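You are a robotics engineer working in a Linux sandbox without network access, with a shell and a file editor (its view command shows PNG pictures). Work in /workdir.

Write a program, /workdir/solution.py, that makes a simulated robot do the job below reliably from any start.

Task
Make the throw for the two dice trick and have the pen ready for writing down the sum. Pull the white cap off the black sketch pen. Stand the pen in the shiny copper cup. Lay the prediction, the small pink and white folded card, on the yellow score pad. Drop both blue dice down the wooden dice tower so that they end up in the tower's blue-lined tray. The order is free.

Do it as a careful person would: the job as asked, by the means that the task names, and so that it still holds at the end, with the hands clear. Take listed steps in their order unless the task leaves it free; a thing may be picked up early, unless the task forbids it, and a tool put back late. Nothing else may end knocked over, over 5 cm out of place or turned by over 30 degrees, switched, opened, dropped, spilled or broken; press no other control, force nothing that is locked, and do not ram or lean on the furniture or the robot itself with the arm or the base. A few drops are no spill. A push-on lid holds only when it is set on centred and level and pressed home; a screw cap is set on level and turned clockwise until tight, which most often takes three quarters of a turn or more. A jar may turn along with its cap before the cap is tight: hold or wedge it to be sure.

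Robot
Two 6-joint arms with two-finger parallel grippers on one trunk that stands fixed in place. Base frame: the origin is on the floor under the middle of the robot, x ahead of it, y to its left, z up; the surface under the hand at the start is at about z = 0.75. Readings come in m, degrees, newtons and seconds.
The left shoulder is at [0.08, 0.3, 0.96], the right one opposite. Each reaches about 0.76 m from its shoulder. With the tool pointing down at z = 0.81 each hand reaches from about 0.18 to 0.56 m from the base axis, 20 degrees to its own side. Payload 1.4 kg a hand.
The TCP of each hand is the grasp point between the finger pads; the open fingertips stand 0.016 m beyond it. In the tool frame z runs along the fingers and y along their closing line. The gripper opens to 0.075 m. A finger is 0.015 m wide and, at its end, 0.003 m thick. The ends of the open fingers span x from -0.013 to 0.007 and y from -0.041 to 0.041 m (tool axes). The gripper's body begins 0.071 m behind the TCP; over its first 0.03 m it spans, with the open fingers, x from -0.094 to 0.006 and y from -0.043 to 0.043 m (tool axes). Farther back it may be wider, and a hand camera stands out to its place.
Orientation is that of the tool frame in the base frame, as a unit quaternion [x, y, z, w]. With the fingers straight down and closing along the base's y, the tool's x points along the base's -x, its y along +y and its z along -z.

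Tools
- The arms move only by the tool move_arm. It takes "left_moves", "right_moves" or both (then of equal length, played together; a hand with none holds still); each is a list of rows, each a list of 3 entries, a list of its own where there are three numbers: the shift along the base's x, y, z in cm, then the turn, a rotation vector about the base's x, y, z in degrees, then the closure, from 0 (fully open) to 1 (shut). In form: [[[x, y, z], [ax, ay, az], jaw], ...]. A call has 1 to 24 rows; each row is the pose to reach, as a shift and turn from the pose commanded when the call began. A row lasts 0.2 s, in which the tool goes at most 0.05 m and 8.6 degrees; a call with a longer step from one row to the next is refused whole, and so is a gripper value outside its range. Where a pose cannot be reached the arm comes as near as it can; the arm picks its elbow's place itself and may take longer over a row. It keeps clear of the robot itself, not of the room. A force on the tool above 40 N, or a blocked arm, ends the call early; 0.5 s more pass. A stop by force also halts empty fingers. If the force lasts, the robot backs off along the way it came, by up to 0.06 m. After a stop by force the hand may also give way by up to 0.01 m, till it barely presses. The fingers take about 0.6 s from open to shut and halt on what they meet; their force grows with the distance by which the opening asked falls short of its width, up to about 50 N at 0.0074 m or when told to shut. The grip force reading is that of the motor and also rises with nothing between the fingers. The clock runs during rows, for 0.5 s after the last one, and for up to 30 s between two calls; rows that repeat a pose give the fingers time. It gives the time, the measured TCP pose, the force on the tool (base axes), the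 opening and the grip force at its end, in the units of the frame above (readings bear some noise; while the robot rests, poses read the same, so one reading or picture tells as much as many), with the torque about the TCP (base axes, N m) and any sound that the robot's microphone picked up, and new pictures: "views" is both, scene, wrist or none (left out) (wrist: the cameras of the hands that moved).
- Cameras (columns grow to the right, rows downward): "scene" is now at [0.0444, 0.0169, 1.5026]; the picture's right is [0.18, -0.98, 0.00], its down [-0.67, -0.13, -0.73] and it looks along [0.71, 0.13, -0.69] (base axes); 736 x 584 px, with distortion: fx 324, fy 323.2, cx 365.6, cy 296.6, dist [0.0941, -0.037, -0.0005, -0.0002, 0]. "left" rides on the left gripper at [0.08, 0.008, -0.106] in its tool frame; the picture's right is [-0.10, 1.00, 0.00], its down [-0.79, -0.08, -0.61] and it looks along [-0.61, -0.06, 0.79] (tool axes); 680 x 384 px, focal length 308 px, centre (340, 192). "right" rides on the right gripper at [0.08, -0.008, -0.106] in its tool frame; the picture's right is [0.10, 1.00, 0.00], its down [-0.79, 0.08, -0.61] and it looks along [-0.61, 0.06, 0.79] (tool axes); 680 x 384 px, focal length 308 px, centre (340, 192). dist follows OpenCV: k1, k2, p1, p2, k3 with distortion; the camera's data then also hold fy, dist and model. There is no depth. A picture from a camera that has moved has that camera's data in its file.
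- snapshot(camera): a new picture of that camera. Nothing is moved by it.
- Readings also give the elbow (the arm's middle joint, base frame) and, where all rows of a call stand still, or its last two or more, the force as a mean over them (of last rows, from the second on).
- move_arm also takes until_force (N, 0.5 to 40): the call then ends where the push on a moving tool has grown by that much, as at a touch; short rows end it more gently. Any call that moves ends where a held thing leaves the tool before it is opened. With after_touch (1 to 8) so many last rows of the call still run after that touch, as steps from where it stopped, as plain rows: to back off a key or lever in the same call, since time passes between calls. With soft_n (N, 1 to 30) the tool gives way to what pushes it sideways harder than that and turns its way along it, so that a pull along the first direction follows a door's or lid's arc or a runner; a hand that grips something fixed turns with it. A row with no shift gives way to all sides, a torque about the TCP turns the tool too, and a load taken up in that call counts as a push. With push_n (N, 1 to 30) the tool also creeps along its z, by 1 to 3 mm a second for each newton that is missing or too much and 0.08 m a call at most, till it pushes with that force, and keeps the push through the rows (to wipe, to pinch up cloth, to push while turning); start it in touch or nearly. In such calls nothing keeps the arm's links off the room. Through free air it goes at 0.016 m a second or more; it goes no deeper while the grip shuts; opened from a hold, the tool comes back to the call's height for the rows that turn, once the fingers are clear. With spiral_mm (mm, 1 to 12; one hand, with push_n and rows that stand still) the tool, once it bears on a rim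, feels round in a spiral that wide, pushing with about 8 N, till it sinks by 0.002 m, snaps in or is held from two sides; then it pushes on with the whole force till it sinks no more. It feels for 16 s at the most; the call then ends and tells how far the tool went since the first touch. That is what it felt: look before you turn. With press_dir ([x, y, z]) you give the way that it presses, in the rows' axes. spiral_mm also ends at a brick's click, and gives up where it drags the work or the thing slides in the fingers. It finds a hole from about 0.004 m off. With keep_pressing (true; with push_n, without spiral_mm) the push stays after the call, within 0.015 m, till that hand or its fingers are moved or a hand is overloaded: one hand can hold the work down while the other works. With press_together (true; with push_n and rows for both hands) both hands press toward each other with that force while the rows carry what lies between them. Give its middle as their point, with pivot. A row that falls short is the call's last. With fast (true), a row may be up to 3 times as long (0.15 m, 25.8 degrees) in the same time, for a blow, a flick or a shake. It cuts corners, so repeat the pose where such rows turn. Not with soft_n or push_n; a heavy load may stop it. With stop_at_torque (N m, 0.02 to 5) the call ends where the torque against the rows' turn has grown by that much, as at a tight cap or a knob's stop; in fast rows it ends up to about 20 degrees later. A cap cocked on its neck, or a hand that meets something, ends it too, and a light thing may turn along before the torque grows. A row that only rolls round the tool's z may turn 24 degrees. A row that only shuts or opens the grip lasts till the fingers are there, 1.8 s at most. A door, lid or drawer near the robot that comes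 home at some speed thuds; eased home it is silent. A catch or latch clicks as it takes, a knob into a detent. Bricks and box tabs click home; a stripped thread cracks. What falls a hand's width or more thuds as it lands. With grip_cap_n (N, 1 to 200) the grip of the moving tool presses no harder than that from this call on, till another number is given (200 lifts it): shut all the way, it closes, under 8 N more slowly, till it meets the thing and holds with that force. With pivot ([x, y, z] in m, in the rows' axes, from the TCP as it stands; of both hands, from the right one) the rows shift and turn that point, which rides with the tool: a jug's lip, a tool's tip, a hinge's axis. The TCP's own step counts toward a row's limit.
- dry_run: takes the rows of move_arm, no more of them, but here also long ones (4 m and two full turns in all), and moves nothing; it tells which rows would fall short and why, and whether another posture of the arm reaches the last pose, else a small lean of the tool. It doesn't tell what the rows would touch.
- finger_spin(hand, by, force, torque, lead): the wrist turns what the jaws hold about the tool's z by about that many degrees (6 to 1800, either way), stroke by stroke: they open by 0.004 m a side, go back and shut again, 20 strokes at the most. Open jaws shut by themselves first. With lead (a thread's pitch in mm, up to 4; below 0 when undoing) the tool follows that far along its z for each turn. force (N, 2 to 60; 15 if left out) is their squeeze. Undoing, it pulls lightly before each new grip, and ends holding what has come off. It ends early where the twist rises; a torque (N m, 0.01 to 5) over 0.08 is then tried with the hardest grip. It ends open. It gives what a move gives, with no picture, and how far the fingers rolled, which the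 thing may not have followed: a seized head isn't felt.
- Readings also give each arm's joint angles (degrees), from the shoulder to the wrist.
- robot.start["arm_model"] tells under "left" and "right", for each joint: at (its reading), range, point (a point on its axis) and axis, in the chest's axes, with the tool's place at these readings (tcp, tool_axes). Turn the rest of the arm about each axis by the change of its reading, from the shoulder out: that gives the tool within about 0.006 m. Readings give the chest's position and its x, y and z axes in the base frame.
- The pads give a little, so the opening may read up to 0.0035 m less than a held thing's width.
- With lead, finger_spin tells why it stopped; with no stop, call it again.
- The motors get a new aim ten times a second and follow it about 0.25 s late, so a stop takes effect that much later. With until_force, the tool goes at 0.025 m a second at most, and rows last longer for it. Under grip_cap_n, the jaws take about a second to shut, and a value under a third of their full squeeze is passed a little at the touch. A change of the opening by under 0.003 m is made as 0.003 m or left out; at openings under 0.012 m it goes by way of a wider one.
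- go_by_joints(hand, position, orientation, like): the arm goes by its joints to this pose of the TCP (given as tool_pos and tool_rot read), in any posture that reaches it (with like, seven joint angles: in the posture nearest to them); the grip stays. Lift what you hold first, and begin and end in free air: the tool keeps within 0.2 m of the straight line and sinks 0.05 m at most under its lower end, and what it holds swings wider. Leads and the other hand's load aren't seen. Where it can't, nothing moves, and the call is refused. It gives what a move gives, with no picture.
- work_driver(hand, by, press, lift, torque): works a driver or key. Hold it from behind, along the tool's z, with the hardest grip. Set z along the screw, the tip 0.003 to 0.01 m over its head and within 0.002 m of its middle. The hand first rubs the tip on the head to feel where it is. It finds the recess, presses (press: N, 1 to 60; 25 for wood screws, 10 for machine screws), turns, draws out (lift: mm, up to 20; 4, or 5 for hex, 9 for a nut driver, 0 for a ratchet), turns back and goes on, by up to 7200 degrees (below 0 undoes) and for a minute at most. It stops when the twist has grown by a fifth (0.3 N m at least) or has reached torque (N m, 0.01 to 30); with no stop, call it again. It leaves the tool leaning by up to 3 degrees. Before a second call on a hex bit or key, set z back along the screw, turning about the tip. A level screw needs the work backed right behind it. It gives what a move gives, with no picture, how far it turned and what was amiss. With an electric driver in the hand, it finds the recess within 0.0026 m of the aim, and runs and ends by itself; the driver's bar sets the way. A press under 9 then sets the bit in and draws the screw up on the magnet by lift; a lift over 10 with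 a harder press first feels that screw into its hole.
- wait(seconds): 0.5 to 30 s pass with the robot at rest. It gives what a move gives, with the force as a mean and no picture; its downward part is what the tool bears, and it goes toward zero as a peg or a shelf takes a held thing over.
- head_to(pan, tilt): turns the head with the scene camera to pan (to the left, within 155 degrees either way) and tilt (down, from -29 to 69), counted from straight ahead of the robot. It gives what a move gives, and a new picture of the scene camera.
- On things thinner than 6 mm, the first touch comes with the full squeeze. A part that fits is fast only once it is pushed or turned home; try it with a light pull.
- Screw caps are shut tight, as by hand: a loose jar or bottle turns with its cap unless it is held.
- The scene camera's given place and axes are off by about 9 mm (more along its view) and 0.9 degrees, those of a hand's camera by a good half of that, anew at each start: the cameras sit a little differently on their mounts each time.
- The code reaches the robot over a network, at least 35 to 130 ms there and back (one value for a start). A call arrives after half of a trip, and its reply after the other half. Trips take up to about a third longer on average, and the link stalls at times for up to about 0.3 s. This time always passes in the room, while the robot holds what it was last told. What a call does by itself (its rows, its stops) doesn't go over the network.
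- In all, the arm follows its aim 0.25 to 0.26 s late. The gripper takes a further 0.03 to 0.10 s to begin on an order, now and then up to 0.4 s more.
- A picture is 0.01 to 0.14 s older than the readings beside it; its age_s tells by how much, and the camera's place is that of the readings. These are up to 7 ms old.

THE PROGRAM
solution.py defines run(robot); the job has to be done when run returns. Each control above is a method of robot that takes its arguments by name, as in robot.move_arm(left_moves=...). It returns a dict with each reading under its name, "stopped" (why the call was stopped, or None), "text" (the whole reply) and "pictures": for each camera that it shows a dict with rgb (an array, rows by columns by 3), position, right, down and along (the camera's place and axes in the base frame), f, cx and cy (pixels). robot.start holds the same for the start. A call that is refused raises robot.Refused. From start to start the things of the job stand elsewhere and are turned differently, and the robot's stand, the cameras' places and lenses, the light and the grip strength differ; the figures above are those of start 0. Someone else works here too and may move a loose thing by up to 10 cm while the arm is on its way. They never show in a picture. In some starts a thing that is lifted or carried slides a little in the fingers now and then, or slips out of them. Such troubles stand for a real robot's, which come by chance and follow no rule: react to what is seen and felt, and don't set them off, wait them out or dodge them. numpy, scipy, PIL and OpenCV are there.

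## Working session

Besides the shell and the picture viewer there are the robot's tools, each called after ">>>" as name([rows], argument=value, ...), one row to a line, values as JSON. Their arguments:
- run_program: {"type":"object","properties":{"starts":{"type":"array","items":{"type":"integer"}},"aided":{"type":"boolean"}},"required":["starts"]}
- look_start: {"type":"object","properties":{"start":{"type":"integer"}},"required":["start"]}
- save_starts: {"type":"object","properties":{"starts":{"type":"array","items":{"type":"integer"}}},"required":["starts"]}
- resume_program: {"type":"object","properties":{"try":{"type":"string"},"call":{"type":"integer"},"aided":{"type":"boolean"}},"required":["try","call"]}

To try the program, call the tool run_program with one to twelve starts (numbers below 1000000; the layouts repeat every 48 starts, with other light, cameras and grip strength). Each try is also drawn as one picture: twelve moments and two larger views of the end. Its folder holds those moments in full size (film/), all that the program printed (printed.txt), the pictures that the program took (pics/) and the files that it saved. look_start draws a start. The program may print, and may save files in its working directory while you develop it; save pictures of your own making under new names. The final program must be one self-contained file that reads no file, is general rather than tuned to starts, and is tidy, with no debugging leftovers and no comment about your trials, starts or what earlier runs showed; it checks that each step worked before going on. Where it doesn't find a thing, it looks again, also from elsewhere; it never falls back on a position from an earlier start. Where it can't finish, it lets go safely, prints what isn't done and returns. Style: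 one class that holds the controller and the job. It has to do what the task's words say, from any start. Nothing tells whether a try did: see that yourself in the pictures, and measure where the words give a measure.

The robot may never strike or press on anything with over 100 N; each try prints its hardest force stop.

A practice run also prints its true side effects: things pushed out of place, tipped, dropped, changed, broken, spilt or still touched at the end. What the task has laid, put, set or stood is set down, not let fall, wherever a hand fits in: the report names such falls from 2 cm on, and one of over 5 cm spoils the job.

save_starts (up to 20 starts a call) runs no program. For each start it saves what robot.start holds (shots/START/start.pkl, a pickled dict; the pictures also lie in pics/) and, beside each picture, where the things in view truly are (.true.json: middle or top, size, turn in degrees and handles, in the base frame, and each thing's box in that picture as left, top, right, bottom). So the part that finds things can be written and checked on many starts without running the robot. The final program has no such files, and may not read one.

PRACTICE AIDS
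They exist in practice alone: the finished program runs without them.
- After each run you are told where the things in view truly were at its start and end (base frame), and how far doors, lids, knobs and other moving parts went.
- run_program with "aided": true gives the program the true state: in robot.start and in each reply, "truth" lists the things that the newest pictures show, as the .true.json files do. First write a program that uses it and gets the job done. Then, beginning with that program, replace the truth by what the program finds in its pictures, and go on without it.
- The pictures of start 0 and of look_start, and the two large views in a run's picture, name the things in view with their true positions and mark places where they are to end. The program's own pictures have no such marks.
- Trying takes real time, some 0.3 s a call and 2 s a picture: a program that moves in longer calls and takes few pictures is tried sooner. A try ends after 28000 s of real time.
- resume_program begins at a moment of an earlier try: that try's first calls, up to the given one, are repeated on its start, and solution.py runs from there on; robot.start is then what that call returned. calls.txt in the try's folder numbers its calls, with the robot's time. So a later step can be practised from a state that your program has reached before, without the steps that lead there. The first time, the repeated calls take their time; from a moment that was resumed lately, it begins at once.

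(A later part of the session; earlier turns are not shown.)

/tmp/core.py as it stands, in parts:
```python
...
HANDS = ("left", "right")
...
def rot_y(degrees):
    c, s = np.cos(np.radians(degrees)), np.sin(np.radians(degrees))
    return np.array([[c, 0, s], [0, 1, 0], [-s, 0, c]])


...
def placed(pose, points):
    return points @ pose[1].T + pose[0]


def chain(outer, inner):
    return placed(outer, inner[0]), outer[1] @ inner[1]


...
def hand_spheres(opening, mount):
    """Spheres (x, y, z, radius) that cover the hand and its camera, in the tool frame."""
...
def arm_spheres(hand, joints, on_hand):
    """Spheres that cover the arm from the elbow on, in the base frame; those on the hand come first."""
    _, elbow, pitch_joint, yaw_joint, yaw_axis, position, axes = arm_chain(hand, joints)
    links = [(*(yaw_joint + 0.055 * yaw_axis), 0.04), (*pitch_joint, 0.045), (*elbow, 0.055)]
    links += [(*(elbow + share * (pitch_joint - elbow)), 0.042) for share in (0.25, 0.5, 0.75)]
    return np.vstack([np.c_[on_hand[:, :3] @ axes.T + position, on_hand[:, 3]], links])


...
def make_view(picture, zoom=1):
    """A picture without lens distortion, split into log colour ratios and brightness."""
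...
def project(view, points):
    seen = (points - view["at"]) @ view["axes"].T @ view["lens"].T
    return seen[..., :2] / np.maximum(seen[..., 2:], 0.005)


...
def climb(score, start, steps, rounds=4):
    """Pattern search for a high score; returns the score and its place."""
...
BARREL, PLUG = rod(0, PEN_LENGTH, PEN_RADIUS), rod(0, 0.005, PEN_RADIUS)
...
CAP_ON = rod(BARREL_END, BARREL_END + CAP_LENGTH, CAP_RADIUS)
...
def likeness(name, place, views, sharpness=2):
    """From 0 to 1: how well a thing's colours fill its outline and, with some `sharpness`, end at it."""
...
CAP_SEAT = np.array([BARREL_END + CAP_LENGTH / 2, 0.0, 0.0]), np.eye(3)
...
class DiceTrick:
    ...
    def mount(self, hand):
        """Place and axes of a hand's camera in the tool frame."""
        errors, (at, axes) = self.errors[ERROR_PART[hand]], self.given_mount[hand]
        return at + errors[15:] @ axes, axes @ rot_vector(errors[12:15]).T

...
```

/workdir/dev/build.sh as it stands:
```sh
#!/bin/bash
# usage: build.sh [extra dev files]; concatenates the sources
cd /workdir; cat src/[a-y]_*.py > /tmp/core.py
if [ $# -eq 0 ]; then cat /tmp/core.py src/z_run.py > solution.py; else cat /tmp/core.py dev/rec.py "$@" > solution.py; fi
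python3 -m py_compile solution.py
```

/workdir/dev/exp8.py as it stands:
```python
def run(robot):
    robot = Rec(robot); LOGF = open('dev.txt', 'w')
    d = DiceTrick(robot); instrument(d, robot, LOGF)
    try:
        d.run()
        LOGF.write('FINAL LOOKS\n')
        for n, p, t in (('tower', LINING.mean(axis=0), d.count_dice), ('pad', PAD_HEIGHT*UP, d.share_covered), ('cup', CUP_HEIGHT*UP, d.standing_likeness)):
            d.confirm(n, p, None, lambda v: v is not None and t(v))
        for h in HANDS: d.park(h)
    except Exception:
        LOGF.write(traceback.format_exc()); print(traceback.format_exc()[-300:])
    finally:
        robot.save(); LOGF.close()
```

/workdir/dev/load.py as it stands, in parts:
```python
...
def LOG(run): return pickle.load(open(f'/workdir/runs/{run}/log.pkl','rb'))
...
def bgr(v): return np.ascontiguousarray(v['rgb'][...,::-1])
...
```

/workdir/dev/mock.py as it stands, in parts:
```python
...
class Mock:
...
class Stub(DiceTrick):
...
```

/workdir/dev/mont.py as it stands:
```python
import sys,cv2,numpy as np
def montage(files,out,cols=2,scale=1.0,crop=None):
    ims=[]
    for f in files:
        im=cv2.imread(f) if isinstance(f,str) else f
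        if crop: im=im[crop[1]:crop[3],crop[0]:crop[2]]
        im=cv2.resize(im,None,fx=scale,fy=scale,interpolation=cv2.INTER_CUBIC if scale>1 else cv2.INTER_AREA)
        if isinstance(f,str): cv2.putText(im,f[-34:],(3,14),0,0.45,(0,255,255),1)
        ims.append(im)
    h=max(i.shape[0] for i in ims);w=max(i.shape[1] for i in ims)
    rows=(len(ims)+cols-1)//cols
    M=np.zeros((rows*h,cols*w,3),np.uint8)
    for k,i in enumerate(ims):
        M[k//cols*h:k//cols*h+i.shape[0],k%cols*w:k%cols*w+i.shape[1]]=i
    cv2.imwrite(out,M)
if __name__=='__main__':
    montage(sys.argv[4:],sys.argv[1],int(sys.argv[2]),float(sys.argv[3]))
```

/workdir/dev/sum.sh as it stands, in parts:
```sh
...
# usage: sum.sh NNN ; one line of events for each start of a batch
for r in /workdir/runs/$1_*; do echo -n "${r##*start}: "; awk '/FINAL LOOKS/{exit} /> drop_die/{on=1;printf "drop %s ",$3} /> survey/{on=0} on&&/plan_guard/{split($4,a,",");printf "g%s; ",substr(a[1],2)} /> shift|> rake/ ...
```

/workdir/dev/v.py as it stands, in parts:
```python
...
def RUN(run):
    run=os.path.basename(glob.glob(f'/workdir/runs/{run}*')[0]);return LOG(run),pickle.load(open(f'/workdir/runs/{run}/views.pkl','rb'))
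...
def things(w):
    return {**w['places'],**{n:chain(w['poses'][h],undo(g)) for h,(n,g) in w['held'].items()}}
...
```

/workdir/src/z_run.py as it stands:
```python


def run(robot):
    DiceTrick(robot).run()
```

View /workdir/view/a.png

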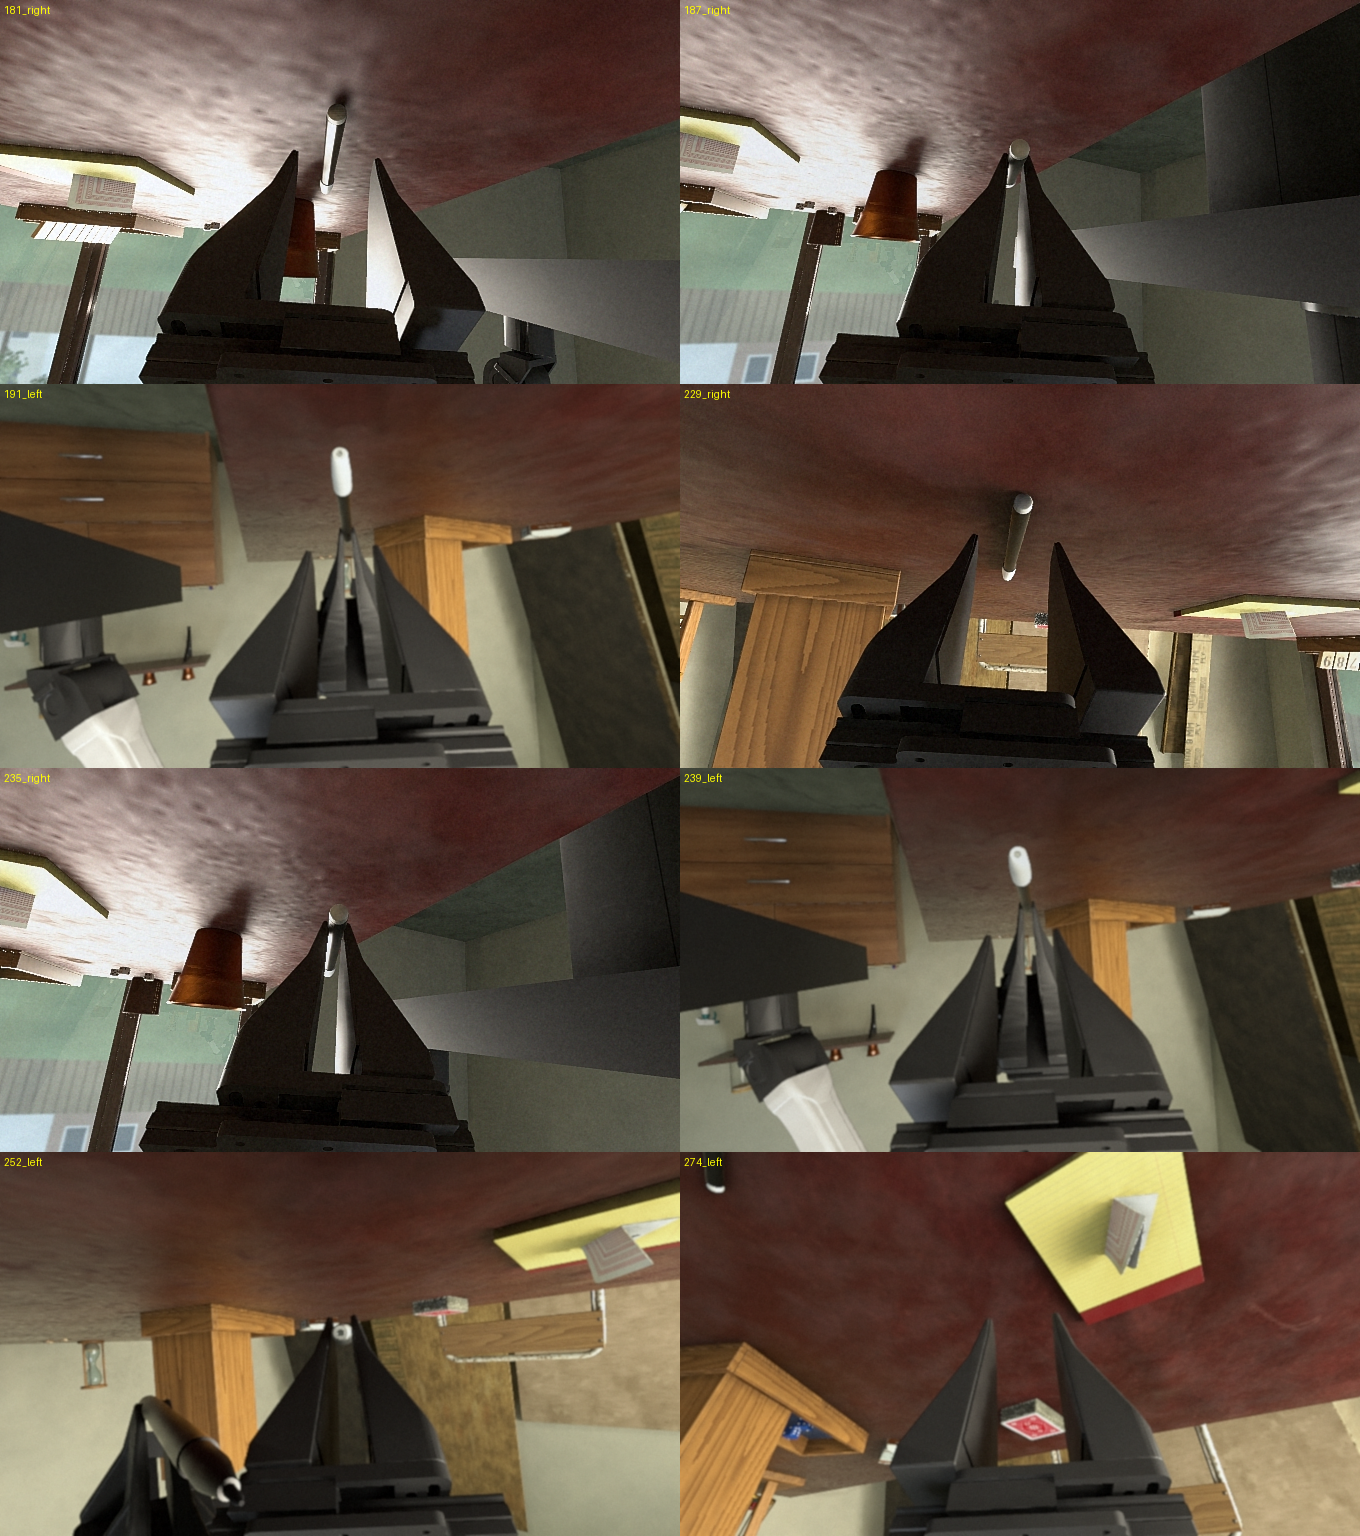

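```bash
cd /workdir && sed -i "s/('tower', LINING.mean(axis=0), d.count_dice), ('pad', PAD_HEIGHT\*UP, d.share_covered), ('cup', CUP_HEIGHT\*UP, d.standing_likeness)/('tower', TRAY_SPOTS, d.dice_in_tray), ('pad', [PAD_HEIGHT*UP], d.share_covered), ('cup', [CUP_HEIGHT*UP], d.standing_likeness)/" dev/exp8.py && sed -i 's/count_dice/dice_in_tray/' dev/rec.py && dev/build.sh dev/exp8.py && cat dev/lg.sh dev/sum.sh
```

```text
#!/bin/bash
# usage: lg.sh run from_pattern [n] ; the trace without the surveys' details
f=$(ls -d /workdir/runs/$1*/dev.txt | head -1)
awk -v p="$2" 'index($0,p){on=1} on' $f | awk '/> survey/{s=1; print; next} s&&/^  (locate|glide|travel)/{next} {s=0; print}' | grep -v "plan_pick.*#[0-9]* 0.[0-9]s$" | sed 's/ play .*\] #/ #/; s/ [0-9.]*s$//' | cut -c1-140 | head -${3:-80}
#!/bin/bash
# usage: sum.sh NNN ; one line of events for each start of a batch
for r in /workdir/runs/$1_*; do echo -n "${r##*start}: "; awk '/FINAL LOOKS/{exit} /> drop_die/{on=1;printf "drop %s ",$3} /> survey/{on=0} on&&/plan_guard/{split($4,a,",");printf "g%s; ",substr(a[1],2)} /> shift|> rake/{printf "%s %s; ",$2,$3} /TROUBLE/{printf "%s; ",$0} /count_dice/{c=c $4} /standing_l/{s=s " " $4} END{print "| counts " c " | stand" s}' $r/dev.txt | cut -c1-600; done
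```

>>> run_program(starts=[14431,14479])

```text
start 14431: the program ran to its end; ended at 623 s after 247 calls; force stops 0; side effects: none; picture: runs/043_start14431/film.png
truly, at the start (base frame, m): black sketch pen middle [0.395, 0.044, 0.755], turned -85.0 degrees; folded card middle [0.502, 0.285, 0.75], turned 42.0 degrees; score pad middle [0.595, 0.157, 0.754], turned -85.0 degrees; blue die middle [0.519, -0.141, 0.759], turned -136.0 degrees; dice tower middle [0.641, -0.325, 0.865], turned 69.0 degrees; blue die middle [0.662, -0.037, 0.759], turned -177.0 degrees; conjuring cup middle [0.416, 0.213, 0.79], turned 168.0 degrees; folded card leaf middle [0.507, 0.279, 0.764], turned to 0.3 degrees (shut -50.0, open 120.0); pen cap middle [0.39, 0.101, 0.755], turned -85.0 degrees; dice drawer middle [0.479, 0.5, 0.643], slid to 0.0 (shut 0.0, open 0.3); white die middle [0.585, 0.595, 0.758], turned -40.0 degrees; white die middle [0.55, 0.65, 0.758], turned -78.0 degrees; dice tray middle [0.395, 0.685, 0.769], turned -88.0 degrees; white die middle [0.615, 0.65, 0.758], turned -110.0 degrees
truly, at the end (base frame, m): black sketch pen middle [0.416, 0.217, 0.818], turned -119.0 degrees; copper cup top [0.416, 0.213, 0.754], turned 168.0 degrees; folded card middle [0.594, 0.164, 0.758], turned -23.0 degrees; score pad middle [0.595, 0.157, 0.754], turned -85.0 degrees; blue die middle [0.675, -0.338, 0.765], turned -123.0 degrees; dice tower middle [0.641, -0.325, 0.865], turned 69.0 degrees; dice tray middle [0.395, 0.685, 0.769], turned -88.0 degrees; white die middle [0.55, 0.65, 0.758], turned -78.0 degrees; dice drawer middle [0.479, 0.5, 0.643], slid to 0.0 (shut 0.0, open 0.3); conjuring cup middle [0.416, 0.213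, 0.79], turned 168.0 degrees
truly, parts that move: folded card leaf turns from -50 (shut) to 120 (open) degrees: 0.3 at the start, -2.5 to 1 on the way, 0.5 at the end; dice drawer slides from 0 (shut) to 300 (open) mm: 0 at the start, 0 to 0 on the way, 0 at the end; card box tongue turns from 0 (shut) to 95 (open) degrees: -7 at the start, -7 to -7 on the way, -7 at the end; card box flap turns from 0 (shut) to 90 (open) degrees: 37 at the start, 37 to 37 on the way, 37 at the end; number nine tile turns from 0 (shut) to 118 (open) degrees: -0 at the start, -0 to -0 on the way, -0 at the end; paper drawer slides from 0 (shut) to 300 (open) mm: 0 at the start, 0 to 0 on the way, 0 at the end; dice cage turns from 0 (shut) to 180 (open) degrees: 0 at the start, 0 to 0 on the way, 0 at the end; number eight tile turns from 0 (shut) to 118 (open) degrees: -0 at the start, -0 to -0 on the way, -0 at the end
Setback: the first die is nowhere to be seen
Done: both dice down the tower, into its tray
Done: the card on the pad
Done: the cap off the pen and the pen in the cup

start 14479: the program ran to its end; ended at 533 s after 214 calls; force stops 0; side effects: none; picture: runs/043_start14479/film.png
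truly, at the start (base frame, m): black sketch pen middle [0.395, 0.044, 0.755], turned -85.0 degrees; folded card middle [0.502, 0.285, 0.75], turned 42.0 degrees; score pad middle [0.595, 0.157, 0.754], turned -85.0 degrees; blue die middle [0.519, -0.141, 0.759], turned -136.0 degrees; dice tower middle [0.641, -0.325, 0.865], turned 69.0 degrees; blue die middle [0.662, -0.037, 0.759], turned -177.0 degrees; conjuring cup middle [0.416, 0.213, 0.79], turned 168.0 degrees; folded card leaf middle [0.507, 0.279, 0.764], turned to 0.3 degrees (shut -50.0, open 120.0); pen cap middle [0.39, 0.101, 0.755], turned -85.0 degrees; dice drawer middle [0.479, 0.5, 0.643], slid to 0.0 (shut 0.0, open 0.3); white die middle [0.585, 0.595, 0.758], turned -40.0 degrees; white die middle [0.55, 0.65, 0.758], turned -78.0 degrees; dice tray middle [0.395, 0.685, 0.769], turned -88.0 degrees; white die middle [0.615, 0.65, 0.758], turned -110.0 degrees
truly, at the end (base frame, m): black sketch pen middle [0.415, 0.213, 0.818], turned -120.0 degrees; copper cup top [0.416, 0.213, 0.754], turned 168.0 degrees; folded card middle [0.584, 0.172, 0.758], turned -16.0 degrees; score pad middle [0.595, 0.157, 0.754], turned -85.0 degrees; dice tower middle [0.641, -0.325, 0.865], turned 69.0 degrees; blue die middle [0.741, -0.335, 0.765], turned -39.0 degrees; dice tray middle [0.395, 0.685, 0.769], turned -88.0 degrees; white die middle [0.55, 0.65, 0.758], turned -78.0 degrees; dice drawer middle [0.479, 0.5, 0.643], slid to 0.0 (shut 0.0, open 0.3); conjuring cup middle [0.416, 0.213, 0.79], turned 168.0 degrees
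truly, parts that move: folded card leaf turns from -50 (shut) to 120 (open) degrees: 0.3 at the start, -14.2 to 3 on the way, 0.8 at the end; dice drawer slides from 0 (shut) to 300 (open) mm: 0 at the start, 0 to 0 on the way, 0 at the end; card box tongue turns from 0 (shut) to 95 (open) degrees: -7 at the start, -7 to -7 on the way, -7 at the end; card box flap turns from 0 (shut) to 90 (open) degrees: 37 at the start, 37 to 37 on the way, 37 at the end; number nine tile turns from 0 (shut) to 118 (open) degrees: -0 at the start, -0 to -0 on the way, -0 at the end; paper drawer slides from 0 (shut) to 300 (open) mm: 0 at the start, 0 to 0 on the way, 0 at the end; dice cage turns from 0 (shut) to 180 (open) degrees: 0 at the start, 0 to 0 on the way, 0 at the end; number eight tile turns from 0 (shut) to 118 (open) degrees: -0 at the start, -0 to -0 on the way, -0 at the end
Done: both dice down the tower, into its tray
Done: the card on the pad
Done: the cap off the pen and the pen in the cup
```

```bash
cd /workdir && cat > solution.py <<'EOF'
def run(robot):
    print(robot.start["text"]); print(robot.start["stopped"])
EOF
ls runs | tail -3; head -c 600 runs/042_start14431/pics/252_left.json
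```

```text
042_start14471
043_start14431
043_start14479
{"position": [0.3089, 0.1132, 0.827], "right": [0.5824, 0.808, 0.0885], "down": [-0.1043, -0.0337, 0.9939], "along": [0.8061, -0.5882, 0.0647], "f": 307.9, "cx": 340.0, "cy": 192.0, "age_s": 0.091}
```

>>> resume_program(try="042_start14431", call=216)

```text
start 14431: the program ran to its end; ended at 550 s after 0 calls; force stops 0; side effects: pen is still touched; pen/cap is still touched; picture: runs/044_start14431/film.png
truly, at the start (base frame, m): black sketch pen middle [0.395, 0.044, 0.755], turned -85.0 degrees; folded card middle [0.502, 0.285, 0.75], turned 42.0 degrees; score pad middle [0.595, 0.157, 0.754], turned -85.0 degrees; blue die middle [0.519, -0.141, 0.759], turned -136.0 degrees; dice tower middle [0.641, -0.325, 0.865], turned 69.0 degrees; blue die middle [0.662, -0.037, 0.759], turned -177.0 degrees; conjuring cup middle [0.416, 0.213, 0.79], turned 168.0 degrees; folded card leaf middle [0.507, 0.279, 0.764], turned to 0.3 degrees (shut -50.0, open 120.0); pen cap middle [0.39, 0.101, 0.755], turned -85.0 degrees; dice drawer middle [0.479, 0.5, 0.643], slid to 0.0 (shut 0.0, open 0.3); white die middle [0.585, 0.595, 0.758], turned -40.0 degrees; white die middle [0.55, 0.65, 0.758], turned -78.0 degrees; dice tray middle [0.395, 0.685, 0.769], turned -88.0 degrees; white die middle [0.615, 0.65, 0.758], turned -110.0 degrees
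truly, at the end (base frame, m): black sketch pen middle [0.352, 0.03, 0.8], turned -62.0 degrees; copper cup top [0.416, 0.213, 0.754], turned 168.0 degrees; folded card middle [0.581, 0.169, 0.758], turned -21.0 degrees; score pad middle [0.595, 0.157, 0.754], turned -85.0 degrees; dice tower middle [0.641, -0.325, 0.865], turned 69.0 degrees; blue die middle [0.696, -0.385, 0.765], turned 15.0 degrees; pen cap middle [0.476, -0.002, 0.85], turned -23.0 degrees; folded card leaf middle [0.578, 0.162, 0.772], turned to 0.6 degrees (shut -50.0, open 120.0); conjuring cup middle [0.416, 0.213, 0.79], turned 168.0 degrees; playing card middle [0.857, -0.034, 0.771], turned -83.0 degrees
truly, parts that move: folded card leaf turns from -50 (shut) to 120 (open) degrees: 0.3 at the start, -21.2 to 2.3 on the way, 0.6 at the end; dice drawer slides from 0 (shut) to 300 (open) mm: 0 at the start, 0 to 0 on the way, 0 at the end; card box tongue turns from 0 (shut) to 95 (open) degrees: -7 at the start, -7 to -7 on the way, -7 at the end; card box flap turns from 0 (shut) to 90 (open) degrees: 37 at the start, 37 to 37 on the way, 37 at the end; dice cage turns from 0 (shut) to 180 (open) degrees: 0 at the start, 0 to 0 on the way, 0 at the end; number seven tile turns from 0 (shut) to 118 (open) degrees: -0 at the start, -0 to -0 on the way, -0 at the end; number six tile turns from 0 (shut) to 118 (open) degrees: -0 at the start, -0 to -0 on the way, -0 at the end
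time: 549.8
left_tool_pos: [0.4725, -0.0038, 0.8677]
left_tool_rot: [0.602, 0.655, -0.277, 0.364]
left_force: [-2.7, 0.8, 2.0]
left_ft_torque: [0.02, 0.08, -0.12]
left_width: 0.0084
left_gripper_force: 57.6
left_joint angles: [26.8, 34.0, 0.0, 98.7, 7.3, 49.4, -43.1]
left_elbow: [0.2101, 0.2239, 1.1789]
left hand out of reach, approached as far as the arm can: row 12 (row 12: the arm would meet the other arm; short by 0.012 m and 0.0 degrees)
right_tool_pos: [0.3685, -0.0165, 0.8139]
right_tool_rot: [0.762, -0.535, -0.298, -0.21]
right_force: [-1.4, 0.2, 1.6]
right_ft_torque: [0.12, -0.04, 0.03]
right_width: 0.0066
right_gripper_force: 58.2
right_joint angles: [31.7, 34.7, 0.0, 102.3, 32.2, 48.4, -74.0]
right_elbow: [0.2047, -0.2101, 1.1769]
left joints allow a turn about the tool's z of: [10.0, 0.0]
chest position: [-0.0001, 0.0001, 0.96]
chest axes: [[1.0, 0.0, 0.0], [0.0, 1.0, 0.0], [0.0, 0.0, 1.0]]
head pan, tilt: [0.1, 55.1]
None
```

```bash
cd /workdir && cat > solution.py <<'EOF'
def run(robot):
    print(robot.start["text"]); print([(t["name"], t.get("centre") or t.get("middle"), t.get("tilt")) for t in robot.start.get("truth", []) if "pen" in t["name"]])
    for c in ("left", "right", "scene"): r = robot.snapshot(camera=c)
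    print([t for t in r.get("truth", []) if "pen" in t["name"]])
EOF
cd dev; cat > /tmp/t13.py <<'EOF'
import sys
sys.argv=['x','0','0']; exec(open('/workdir/dev/mock.py').read().split("if __name__=='__main__':\n  mode")[0])
M=Mock(1,np.random.default_rng(0),'');d=Stub(M)
a=arm_spheres('left',np.array([26.8,34,98.7,7.3,49.4,-43.1]),hand_spheres(.0084,d.mount('left')));b=arm_spheres('right',np.array([31.7,34.7,102.3,32.2,48.4,-74]),hand_spheres(.0066,d.mount('right')))
G=cdist(a[:,:3],b[:,:3])-a[:,3:]-b[:,3]
for k in np.argsort(G.ravel())[:6]:
    i,j=np.unravel_index(k,G.shape);print(i,j,len(a),G[i,j].round(4),a[i].round(3),b[j].round(3))
EOF
cd ..; cat src/[a-y]_*.py > /tmp/core.py; python3 /tmp/t13.py
```

```text
22 48 54 0.0091 [ 0.447 -0.003  0.972  0.012] [ 0.442 -0.064  0.976  0.04 ]
30 48 54 0.0167 [0.432 0.008 0.976 0.016] [ 0.442 -0.064  0.976  0.04 ]
21 48 54 0.0197 [ 0.451 -0.     0.947  0.011] [ 0.442 -0.064  0.976  0.04 ]
27 30 54 0.0199 [0.432 0.029 0.947 0.016] [ 0.395 -0.001  0.926  0.016]
31 48 54 0.0222 [0.462 0.012 0.978 0.016] [ 0.442 -0.064  0.976  0.04 ]
10 48 54 0.0237 [0.481 0.001 0.975 0.012] [ 0.442 -0.064  0.976  0.04 ]
```

>>> resume_program(try="042_start14431", call=168, aided=true)

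```text
start 14431: the program ran to its end; ended at 425 s after 3 calls; force stops 0; side effects: pen is still touched; picture: runs/045_start14431/film.png
truly, at the start (base frame, m): black sketch pen middle [0.395, 0.044, 0.755], turned -85.0 degrees; folded card middle [0.502, 0.285, 0.75], turned 42.0 degrees; score pad middle [0.595, 0.157, 0.754], turned -85.0 degrees; blue die middle [0.519, -0.141, 0.759], turned -136.0 degrees; dice tower middle [0.641, -0.325, 0.865], turned 69.0 degrees; blue die middle [0.662, -0.037, 0.759], turned -177.0 degrees; conjuring cup middle [0.416, 0.213, 0.79], turned 168.0 degrees; folded card leaf middle [0.507, 0.279, 0.764], turned to 0.3 degrees (shut -50.0, open 120.0); pen cap middle [0.39, 0.101, 0.755], turned -85.0 degrees; dice drawer middle [0.479, 0.5, 0.643], slid to 0.0 (shut 0.0, open 0.3); white die middle [0.585, 0.595, 0.758], turned -40.0 degrees; white die middle [0.55, 0.65, 0.758], turned -78.0 degrees; dice tray middle [0.395, 0.685, 0.769], turned -88.0 degrees; white die middle [0.615, 0.65, 0.758], turned -110.0 degrees
truly, at the end (base frame, m): black sketch pen middle [0.352, -0.029, 0.794], turned 108.0 degrees; copper cup top [0.416, 0.213, 0.754], turned 168.0 degrees; folded card middle [0.581, 0.169, 0.758], turned -21.0 degrees; score pad middle [0.595, 0.157, 0.754], turned -85.0 degrees; dice tower middle [0.641, -0.325, 0.865], turned 69.0 degrees; pen cap middle [0.334, 0.025, 0.786], turned 108.0 degrees; conjuring cup middle [0.416, 0.213, 0.79], turned 168.0 degrees; folded card leaf middle [0.578, 0.162, 0.772], turned to 0.6 degrees (shut -50.0, open 120.0)
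truly, parts that move: folded card leaf turns from -50 (shut) to 120 (open) degrees: 0.3 at the start, -21.2 to 2.3 on the way, 0.6 at the end; dice drawer slides from 0 (shut) to 300 (open) mm: 0 at the start, 0 to 0 on the way, 0 at the end; card box tongue turns from 0 (shut) to 95 (open) degrees: -7 at the start, -7 to -7 on the way, -7 at the end; card box flap turns from 0 (shut) to 90 (open) degrees: 37 at the start, 37 to 37 on the way, 37 at the end; dice cage turns from 0 (shut) to 180 (open) degrees: 0 at the start, 0 to 0 on the way, 0 at the end; number seven tile turns from 0 (shut) to 118 (open) degrees: -0 at the start, -0 to -0 on the way, -0 at the end; number six tile turns from 0 (shut) to 118 (open) degrees: -0 at the start, -0 to -0 on the way, -0 at the end
time: 424.6
left_tool_pos: [0.3234, 0.0258, 0.8196]
left_tool_rot: [0.532, 0.707, -0.258, 0.388]
left_force: [1.0, -1.8, 0.5]
left_ft_torque: [0.02, 0.06, 0.01]
left_width: 0.0297
left_gripper_force: 0.1
left_joint angles: [37.1, 16.2, 0.0, 146.7, -33.5, 63.0, -23.8]
left_elbow: [0.1351, 0.2429, 1.2129]
right_tool_pos: [0.3663, -0.0697, 0.8144]
right_tool_rot: [0.762, -0.54, -0.294, -0.203]
right_force: [1.7, 1.1, -0.2]
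right_ft_torque: [-0.04, -0.06, 0.01]
right_width: 0.0066
right_gripper_force: 58.2
right_joint angles: [25.2, 31.1, 0.0, 107.7, 36.6, 48.3, -82.4]
right_elbow: [0.2007, -0.2331, 1.1859]
left joints allow a turn about the tool's z of: [90.0, -150.0]
chest position: [-0.0001, 0.0001, 0.96]
chest axes: [[1.0, 0.0, 0.0], [0.0, 1.0, 0.0], [0.0, 0.0, 1.0]]
head pan, tilt: [0.1, 55.1]
[('black sketch pen', [0.352, -0.029, 0.794], 98), ('pen cap', [0.334, 0.025, 0.786], 98)]
[{'name': 'black sketch pen', 'centre': [0.352, -0.029, 0.794], 'size': [0.008, 0.008, 0.128], 'yaw': 108.0, 'tilt': 98, 'foot_top_z': [0.781, 0.808]}, {'name': 'pen cap', 'centre': [0.334, 0.025, 0.786], 'size': [0.01, 0.01, 0.034], 'yaw': 108.0, 'tilt': 98, 'foot_top_z': [0.779, 0.793]}]
```

```bash
cd /workdir && dev/build.sh; ls -d runs/*/views.pkl | cut -d/ -f2 | tr '\n' ' '; echo; grep -l "missed the \(cap\|barrel\)" runs/*/printed.txt; grep -l "out of reach" runs/*/printed.txt; cat runs/0[34]*/printed.txt | grep Setback | sort | uniq -c | sort -rn; df -h /workdir | tail -1; cat dev/load.py
```

```text
009_start1 012_start2 012_start3 013_start0 013_start11 013_start13 013_start5 013_start7 013_start9 014_start3 015_start3 016_start1 016_start4 017_start0 017_start13 017_start18 017_start52 018_start0 018_start13 018_start18 018_start52 019_start11 019_start12 019_start16 019_start2 019_start3 019_start53 019_start57 019_start7 020_start16001 020_start203635 020_start24824 020_start3710 020_start432058 020_start4849 020_start720015 020_start96150 021_start105 021_start13 021_start154 021_start203635 021_start291 021_start60 027_start193 027_start200 027_start243 027_start249 027_start293 027_start298 027_start342 027_start347 028_start1022 028_start1071 028_start1121 028_start770 028_start820 028_start871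 028_start923 028_start972 030_start12 030_start1509 030_start203635 030_start2418 030_start24824 030_start3710 030_start871 030_start96150 031_start4803 031_start4805 031_start4809 031_start4810 031_start4813 031_start4816 031_start820 031_start972 032_start9602 032_start9605 032_start9606 032_start9608 032_start9611 032_start9614 032_start9616 032_start9619 034_start9600 034_start9601 034_start9603 034_start9604 034_start9607 034_start9609 034_start9610 034_start9612 037_start9650 037_start9652 037_start9654 037_start9655 037_start9656 037_start9660 037_start9661 037_start9663 038_start20 038_start22 038_start23 038_start24 038_start25 038_start26 038_start27 038_start28 039_start29 039_start30 039_start31 039_start32 039_start33 039_start34 039_start9665 039_start9672 040_start9698 040_start9699 040_start9700 040_start9701 043_start14431 043_start14479 
runs/031_start4803/printed.txt
runs/031_start4810/printed.txt
runs/032_start9605/printed.txt
runs/037_start9650/printed.txt
runs/038_start23/printed.txt
runs/038_start27/printed.txt
runs/042_start14431/printed.txt
runs/042_start14431/printed.txt
runs/044_start14431/printed.txt
     13 Setback: no hand reaches the first die
     11 Setback: the first die is nowhere to be seen
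      8 Setback: the barrel has been moved
      7 Setback: the card is not where it was seen
      7 Setback: the card has been moved
      7 Setback: no hand can take the card
      6 Setback: no hand can take the pen
      5 Setback: the left hand missed the cap
      5 Setback: the left arm was stopped: injected slip
      3 Setback: the first die has been moved
      3 Setback: no hand reaches the second die
      2 Setback: the left hand missed the barrel
      2 Setback: the cup is nowhere to be seen
      1 Setback: the right arm was stopped: stopped in row 1 (right hand): the force on the tool changed by as much as was asked; the commanded pose now lies on the row's line, as far along as the tool got
      1 Setback: the left hand can't get to the pad
      1 Setback: the left hand can't get to the cup
      1 Setback: the left arm was stopped: out of reach
      1 Setback: the first die has slipped out of the left hand
      1 Setback: the cup has moved
      1 Setback: the card is nowhere to be seen
      1 Setback: the barrel is not where it was seen
/dev/vda        252G   14G   68G  17% /
import sys;sys.path.insert(0,'/workdir/dev')
from util import *
import glob as _g
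exec(''.join(open(f).read() for f in sorted(_g.glob('/workdir/src/[a-y]_*.py'))))
def LOG(run): return pickle.load(open(f'/workdir/runs/{run}/log.pkl','rb'))
RUNS=['013_start0','012_start2','012_start3','013_start5','013_start7','013_start9','013_start11','013_start13']
def DATA(run):
    L=LOG(run);V=pickle.load(open(f'/workdir/runs/{run}/views.pkl','rb'));s=int(run.split('start')[1])
    pic=[r for n,k,r in L if n=='head_to'][0]['pictures']['scene']
    head=make_view(pic,2);head.update(V['head']);head['rgb']=undist(pic,2.0);out=[]
    for v in V['views']:
        r=L[v['call']][2];p=r['pictures'][v['hand']];w=make_view(p);w.update(at=v['at'],axes=v['axes'],rgb=p['rgb'],tag=v['tag'],hand=v['hand'])
        paint(w['valid'],{**w,'at':v['mount'][0],'axes':v['mount'][1]},finger_solids(r[v['hand']+'_width']),0,4);out.append(w)
    return s,head,out
def undist(picture,zoom):
    lens=np.array([[picture["f"],0,picture["cx"]],[0,picture.get("fy",picture["f"]),picture["cy"]],[0,0,1]]);rgb=picture['rgb']
    maps=cv2.initUndistortRectifyMap(lens,np.array(picture.get("dist",[0.0]*5),float),None,np.diag([zoom,zoom,1.0])@lens,(int(rgb.shape[1]*zoom),int(rgb.shape[0]*zoom)),cv2.CV_32FC1)
    return cv2.remap(rgb,*maps,cv2.INTER_LINEAR)
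def bgr(v): return np.ascontiguousarray(v['rgb'][...,::-1])
def wire(im,v,pts,col=(0,255,0),k=1):
    u=project(v,pts)*k
    for i in range(8):
        for b in(1,2,4):
            if not i&b: cv2.line(im,tuple(u[i].round().astype(int).tolist()),tuple(u[i|b].round().astype(int).tolist()),col,1)
def crop(im,c,w,h=None):
    h=h or w;c=np.round(c).astype(int);im=cv2.copyMakeBorder(im,h,h,w,w,cv2.BORDER_CONSTANT);x=int(np.clip(c[0]+w-w//2,0,im.shape[1]-w));y=int(np.clip(c[1]+h-h//2,0,im.shape[0]-h));return im[y:y+h,x:x+w].copy()
```

```bash
cd /workdir && cat > dev/t_droop.py <<'EOF'
"""collects the views of the held pen into /tmp/droop.pkl"""
import sys;A3=sys.argv[1:];sys.argv=['x']
exec(open('/workdir/dev/v.py').read().split("if __name__")[0])
out=[]
for f in sorted(glob.glob('/workdir/runs/0[34]*/views.pkl')):
    run=f.split('/')[3]
    try: L,V=RUN(run+'/../'+run) if 0 else (LOG(run),pickle.load(open(f,'rb')))
    except Exception as e: print(run,e);continue
    for v in V or []:
        if v['cam'] in HANDS and 'right' in v['held'] and v['held']['right'][0] in('pen','barrel') and 'left' not in v['held']:
            c=v['call'];p=L[c][2]['pictures'][v['cam']]
            ws=[round(r[2].get('left_width',0)*1e3,1) for r in L[c:c+7]]
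            out.append(dict(v,run=run,pic=p,ws=ws))
    del L,V
pickle.dump(out,open('/tmp/droop.pkl','wb'));print(len(out),Counter((v['cam'],v['held']['right'][0]) for v in out))
EOF
python3 dev/t_droop.py; grep -n "def montage" -A10 dev/util.py
```

```text
194 Counter({('right', 'pen'): 65, ('left', 'pen'): 61, ('left', 'barrel'): 61, ('right', 'barrel'): 7})
```

```bash
cd /workdir && cat dev/util.py | head -30; cat > dev/t_droop2.py <<'EOF'
import sys;A3=sys.argv[1:];sys.argv=['x']
exec(open('/workdir/dev/v.py').read().split("if __name__")[0])
D=pickle.load(open('/tmp/droop.pkl','rb'))
def VW(v):
    w=make_view(v['pic']);w.update(v);w['valid']=np.unpackbits(v['valid'])[:w['red'].size].reshape(w['red'].shape).astype(np.float32);w['rgb']=np.asarray(v['pic']['rgb']);return w
PIV=np.array([.024,0,.004])
def varied(place,a,b): return chain(place,(PIV-rot_y(a)@PIV+[0,b,0],rot_y(a)))
if __name__=='__main__':
  ims=[];nm=A3[0]
  for v in [v for v in D if v['cam']=='left' and v['held']['right'][0]==nm][int(A3[1]):int(A3[2])]:
    w=VW(v);place=things(w)[nm]
    def sc(x):
        p=varied(place,*x)
        return likeness('cap',chain(p,CAP_SEAT),[w]) if nm=='pen' else likeness(nm,p,[w])
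    g=max(product(range(-9,31,3),np.arange(-4,5)*.003),key=sc);q,x=climb(sc,g,(1.5,.0015),3)
    im=cv2.resize(bgr(w),None,fx=2,fy=2,interpolation=cv2.INTER_CUBIC)
    for p,col in((place,(0,255,0)),(varied(place,*x),(255,255,0))):
        for so in ([BARREL,CAP_ON] if nm=='pen' else [BARREL]): cv2.polylines(im,[cv2.convexHull(((project(w,placed(p,so))+.5)*2).astype(np.int32))],True,col,1)
    im=im[40:380,600:760].copy();miss=min(v['ws'])<3
    for k,t in enumerate((v['run'].replace('start',''),f'{x[0]:.1f}d {x[1]*1e3:.1f}mm',f'{sc((0,0)):.2f}>{q:.2f}'+' MISS'*miss)): cv2.putText(im,t,(2,305+14*k),0,.42,(0,255,255))
    ims.append(im)
  montage(ims,'view/a.png',11)
EOF
python3 dev/t_droop2.py pen 0 44
```

```text
import sys,json,pickle,os,glob,numpy as np,cv2
sys.path.insert(0,'/workdir/dev')
from kin import *
from mont import montage
np.set_printoptions(precision=4,suppress=True,linewidth=200)
def proj(p,P):
    R=np.array([p['right'],p['down'],p['along']]);q=(np.atleast_2d(P)-p['position'])@R.T;x,y=q[:,0]/q[:,2],q[:,1]/q[:,2]
    if 'dist' in p:
        k=p['dist'];r2=x*x+y*y;g=1+k[0]*r2+k[1]*r2*r2+k[4]*r2**3
        x,y=x*g+2*k[2]*x*y+k[3]*(r2+2*x*x),y*g+k[2]*(r2+2*y*y)+2*k[3]*x*y
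    return np.stack([p['f']*x+p['cx'],p.get('fy',p['f'])*y+p['cy']],1)
def pose(st,h): return np.array(st[h+'_tool_pos']),Rot.from_quat(st[h+'_tool_rot']).as_matrix()
SH=sorted(int(x) for x in os.listdir('/workdir/shots'))
def shot(s): return pickle.load(open(f'/workdir/shots/{s}/start.pkl','rb'))
def truth(s,cams=('scene','left','right')):
    th={}
    for k in [x for x in SH if x%48==s%48]:
      for c in cams:
        for t in json.load(open(f'/workdir/shots/{k}/pics/000_{c}.true.json'))['things']:
            t=dict(t);t.pop('box',None);th.setdefault((t['name'],tuple(t.get('centre',t.get('top')))),t)
    out={}
    for (n,_),t in th.items(): out.setdefault(n,[]).append(t)
    return out
def boxes(s,c): return json.load(open(f'/workdir/shots/{s}/pics/000_{c}.true.json'))['things']
```

View /workdir/view/a.png

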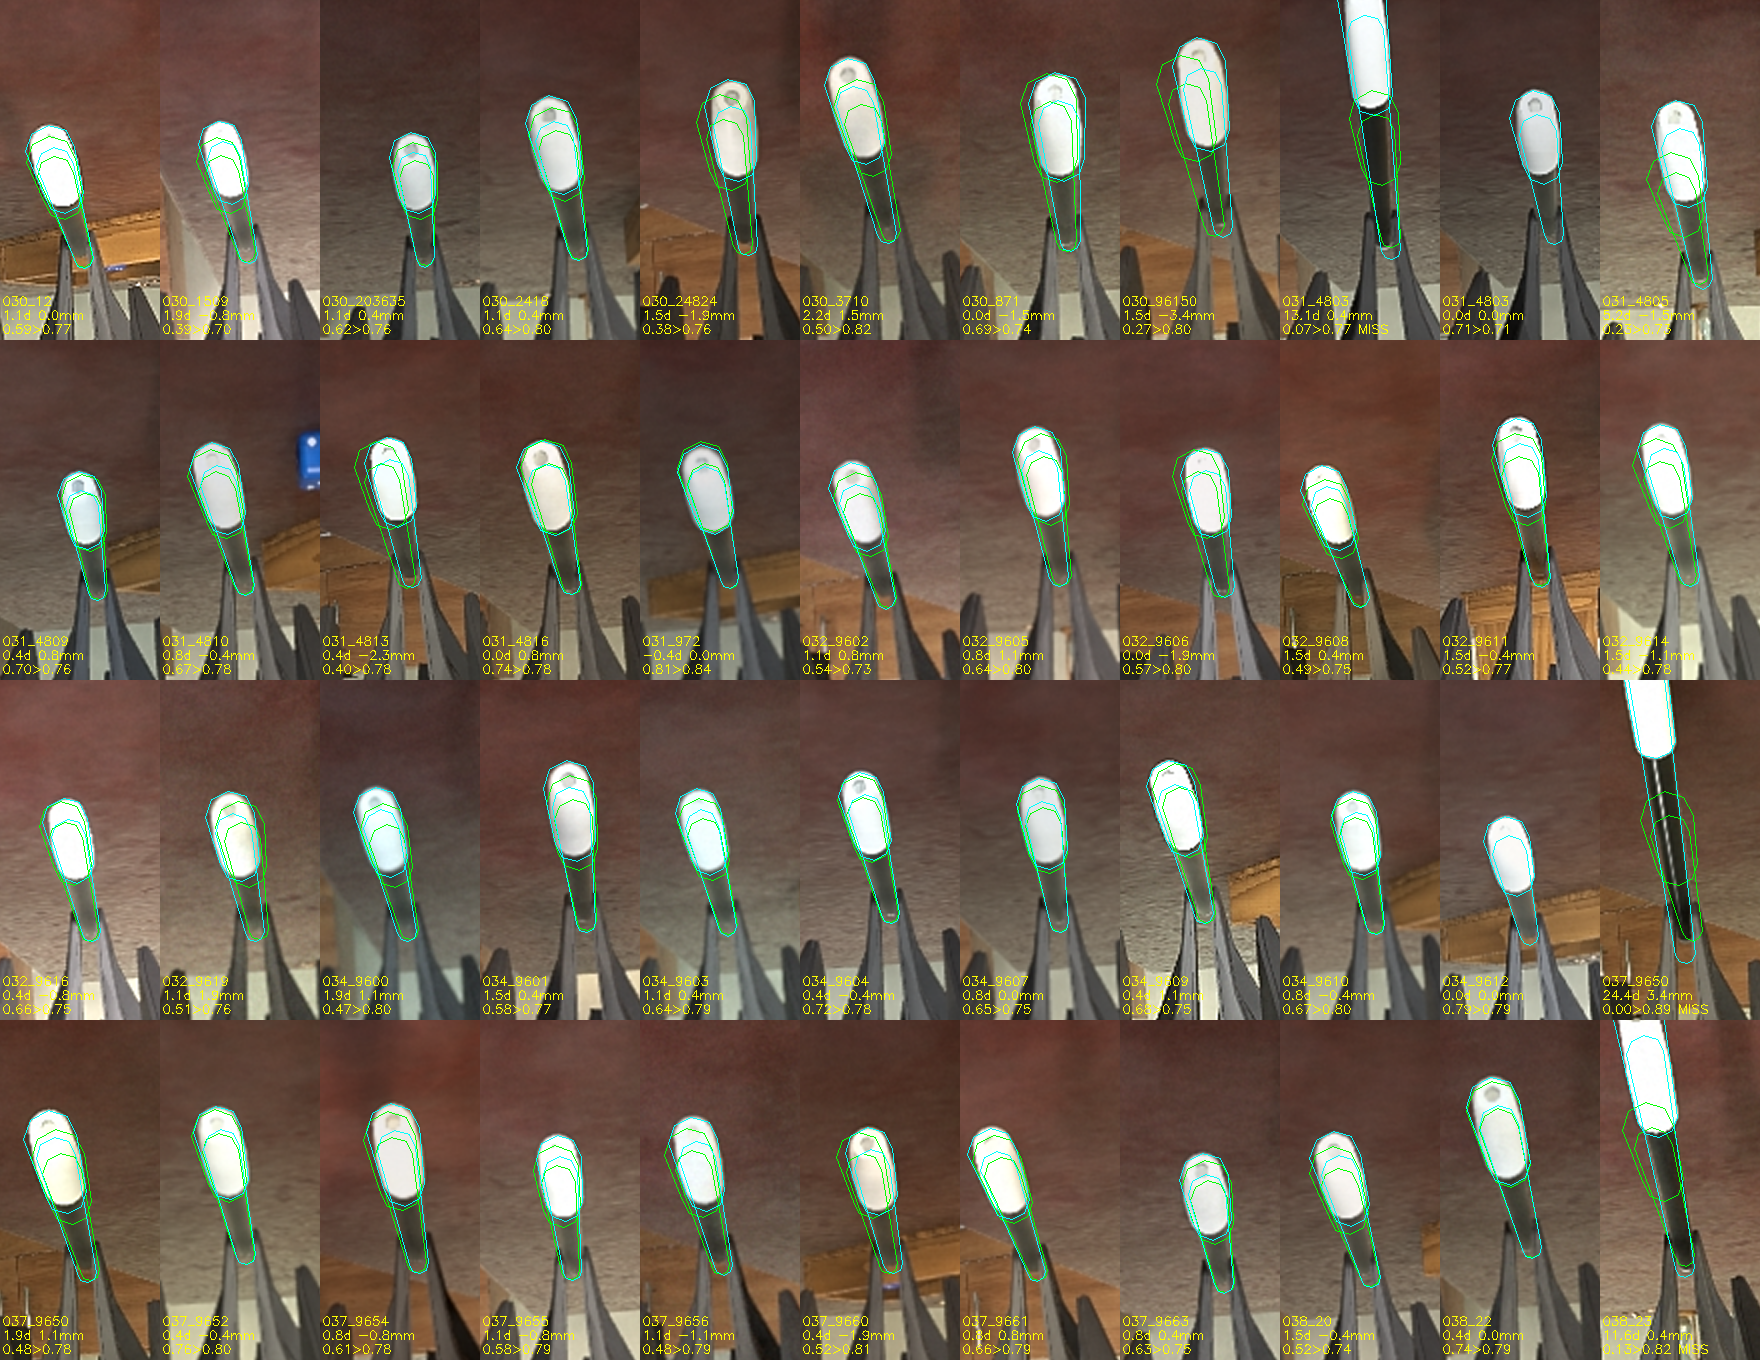

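```bash
cd /workdir && python3 dev/t_droop2.py barrel 0 44
```

```text
(no output)
```

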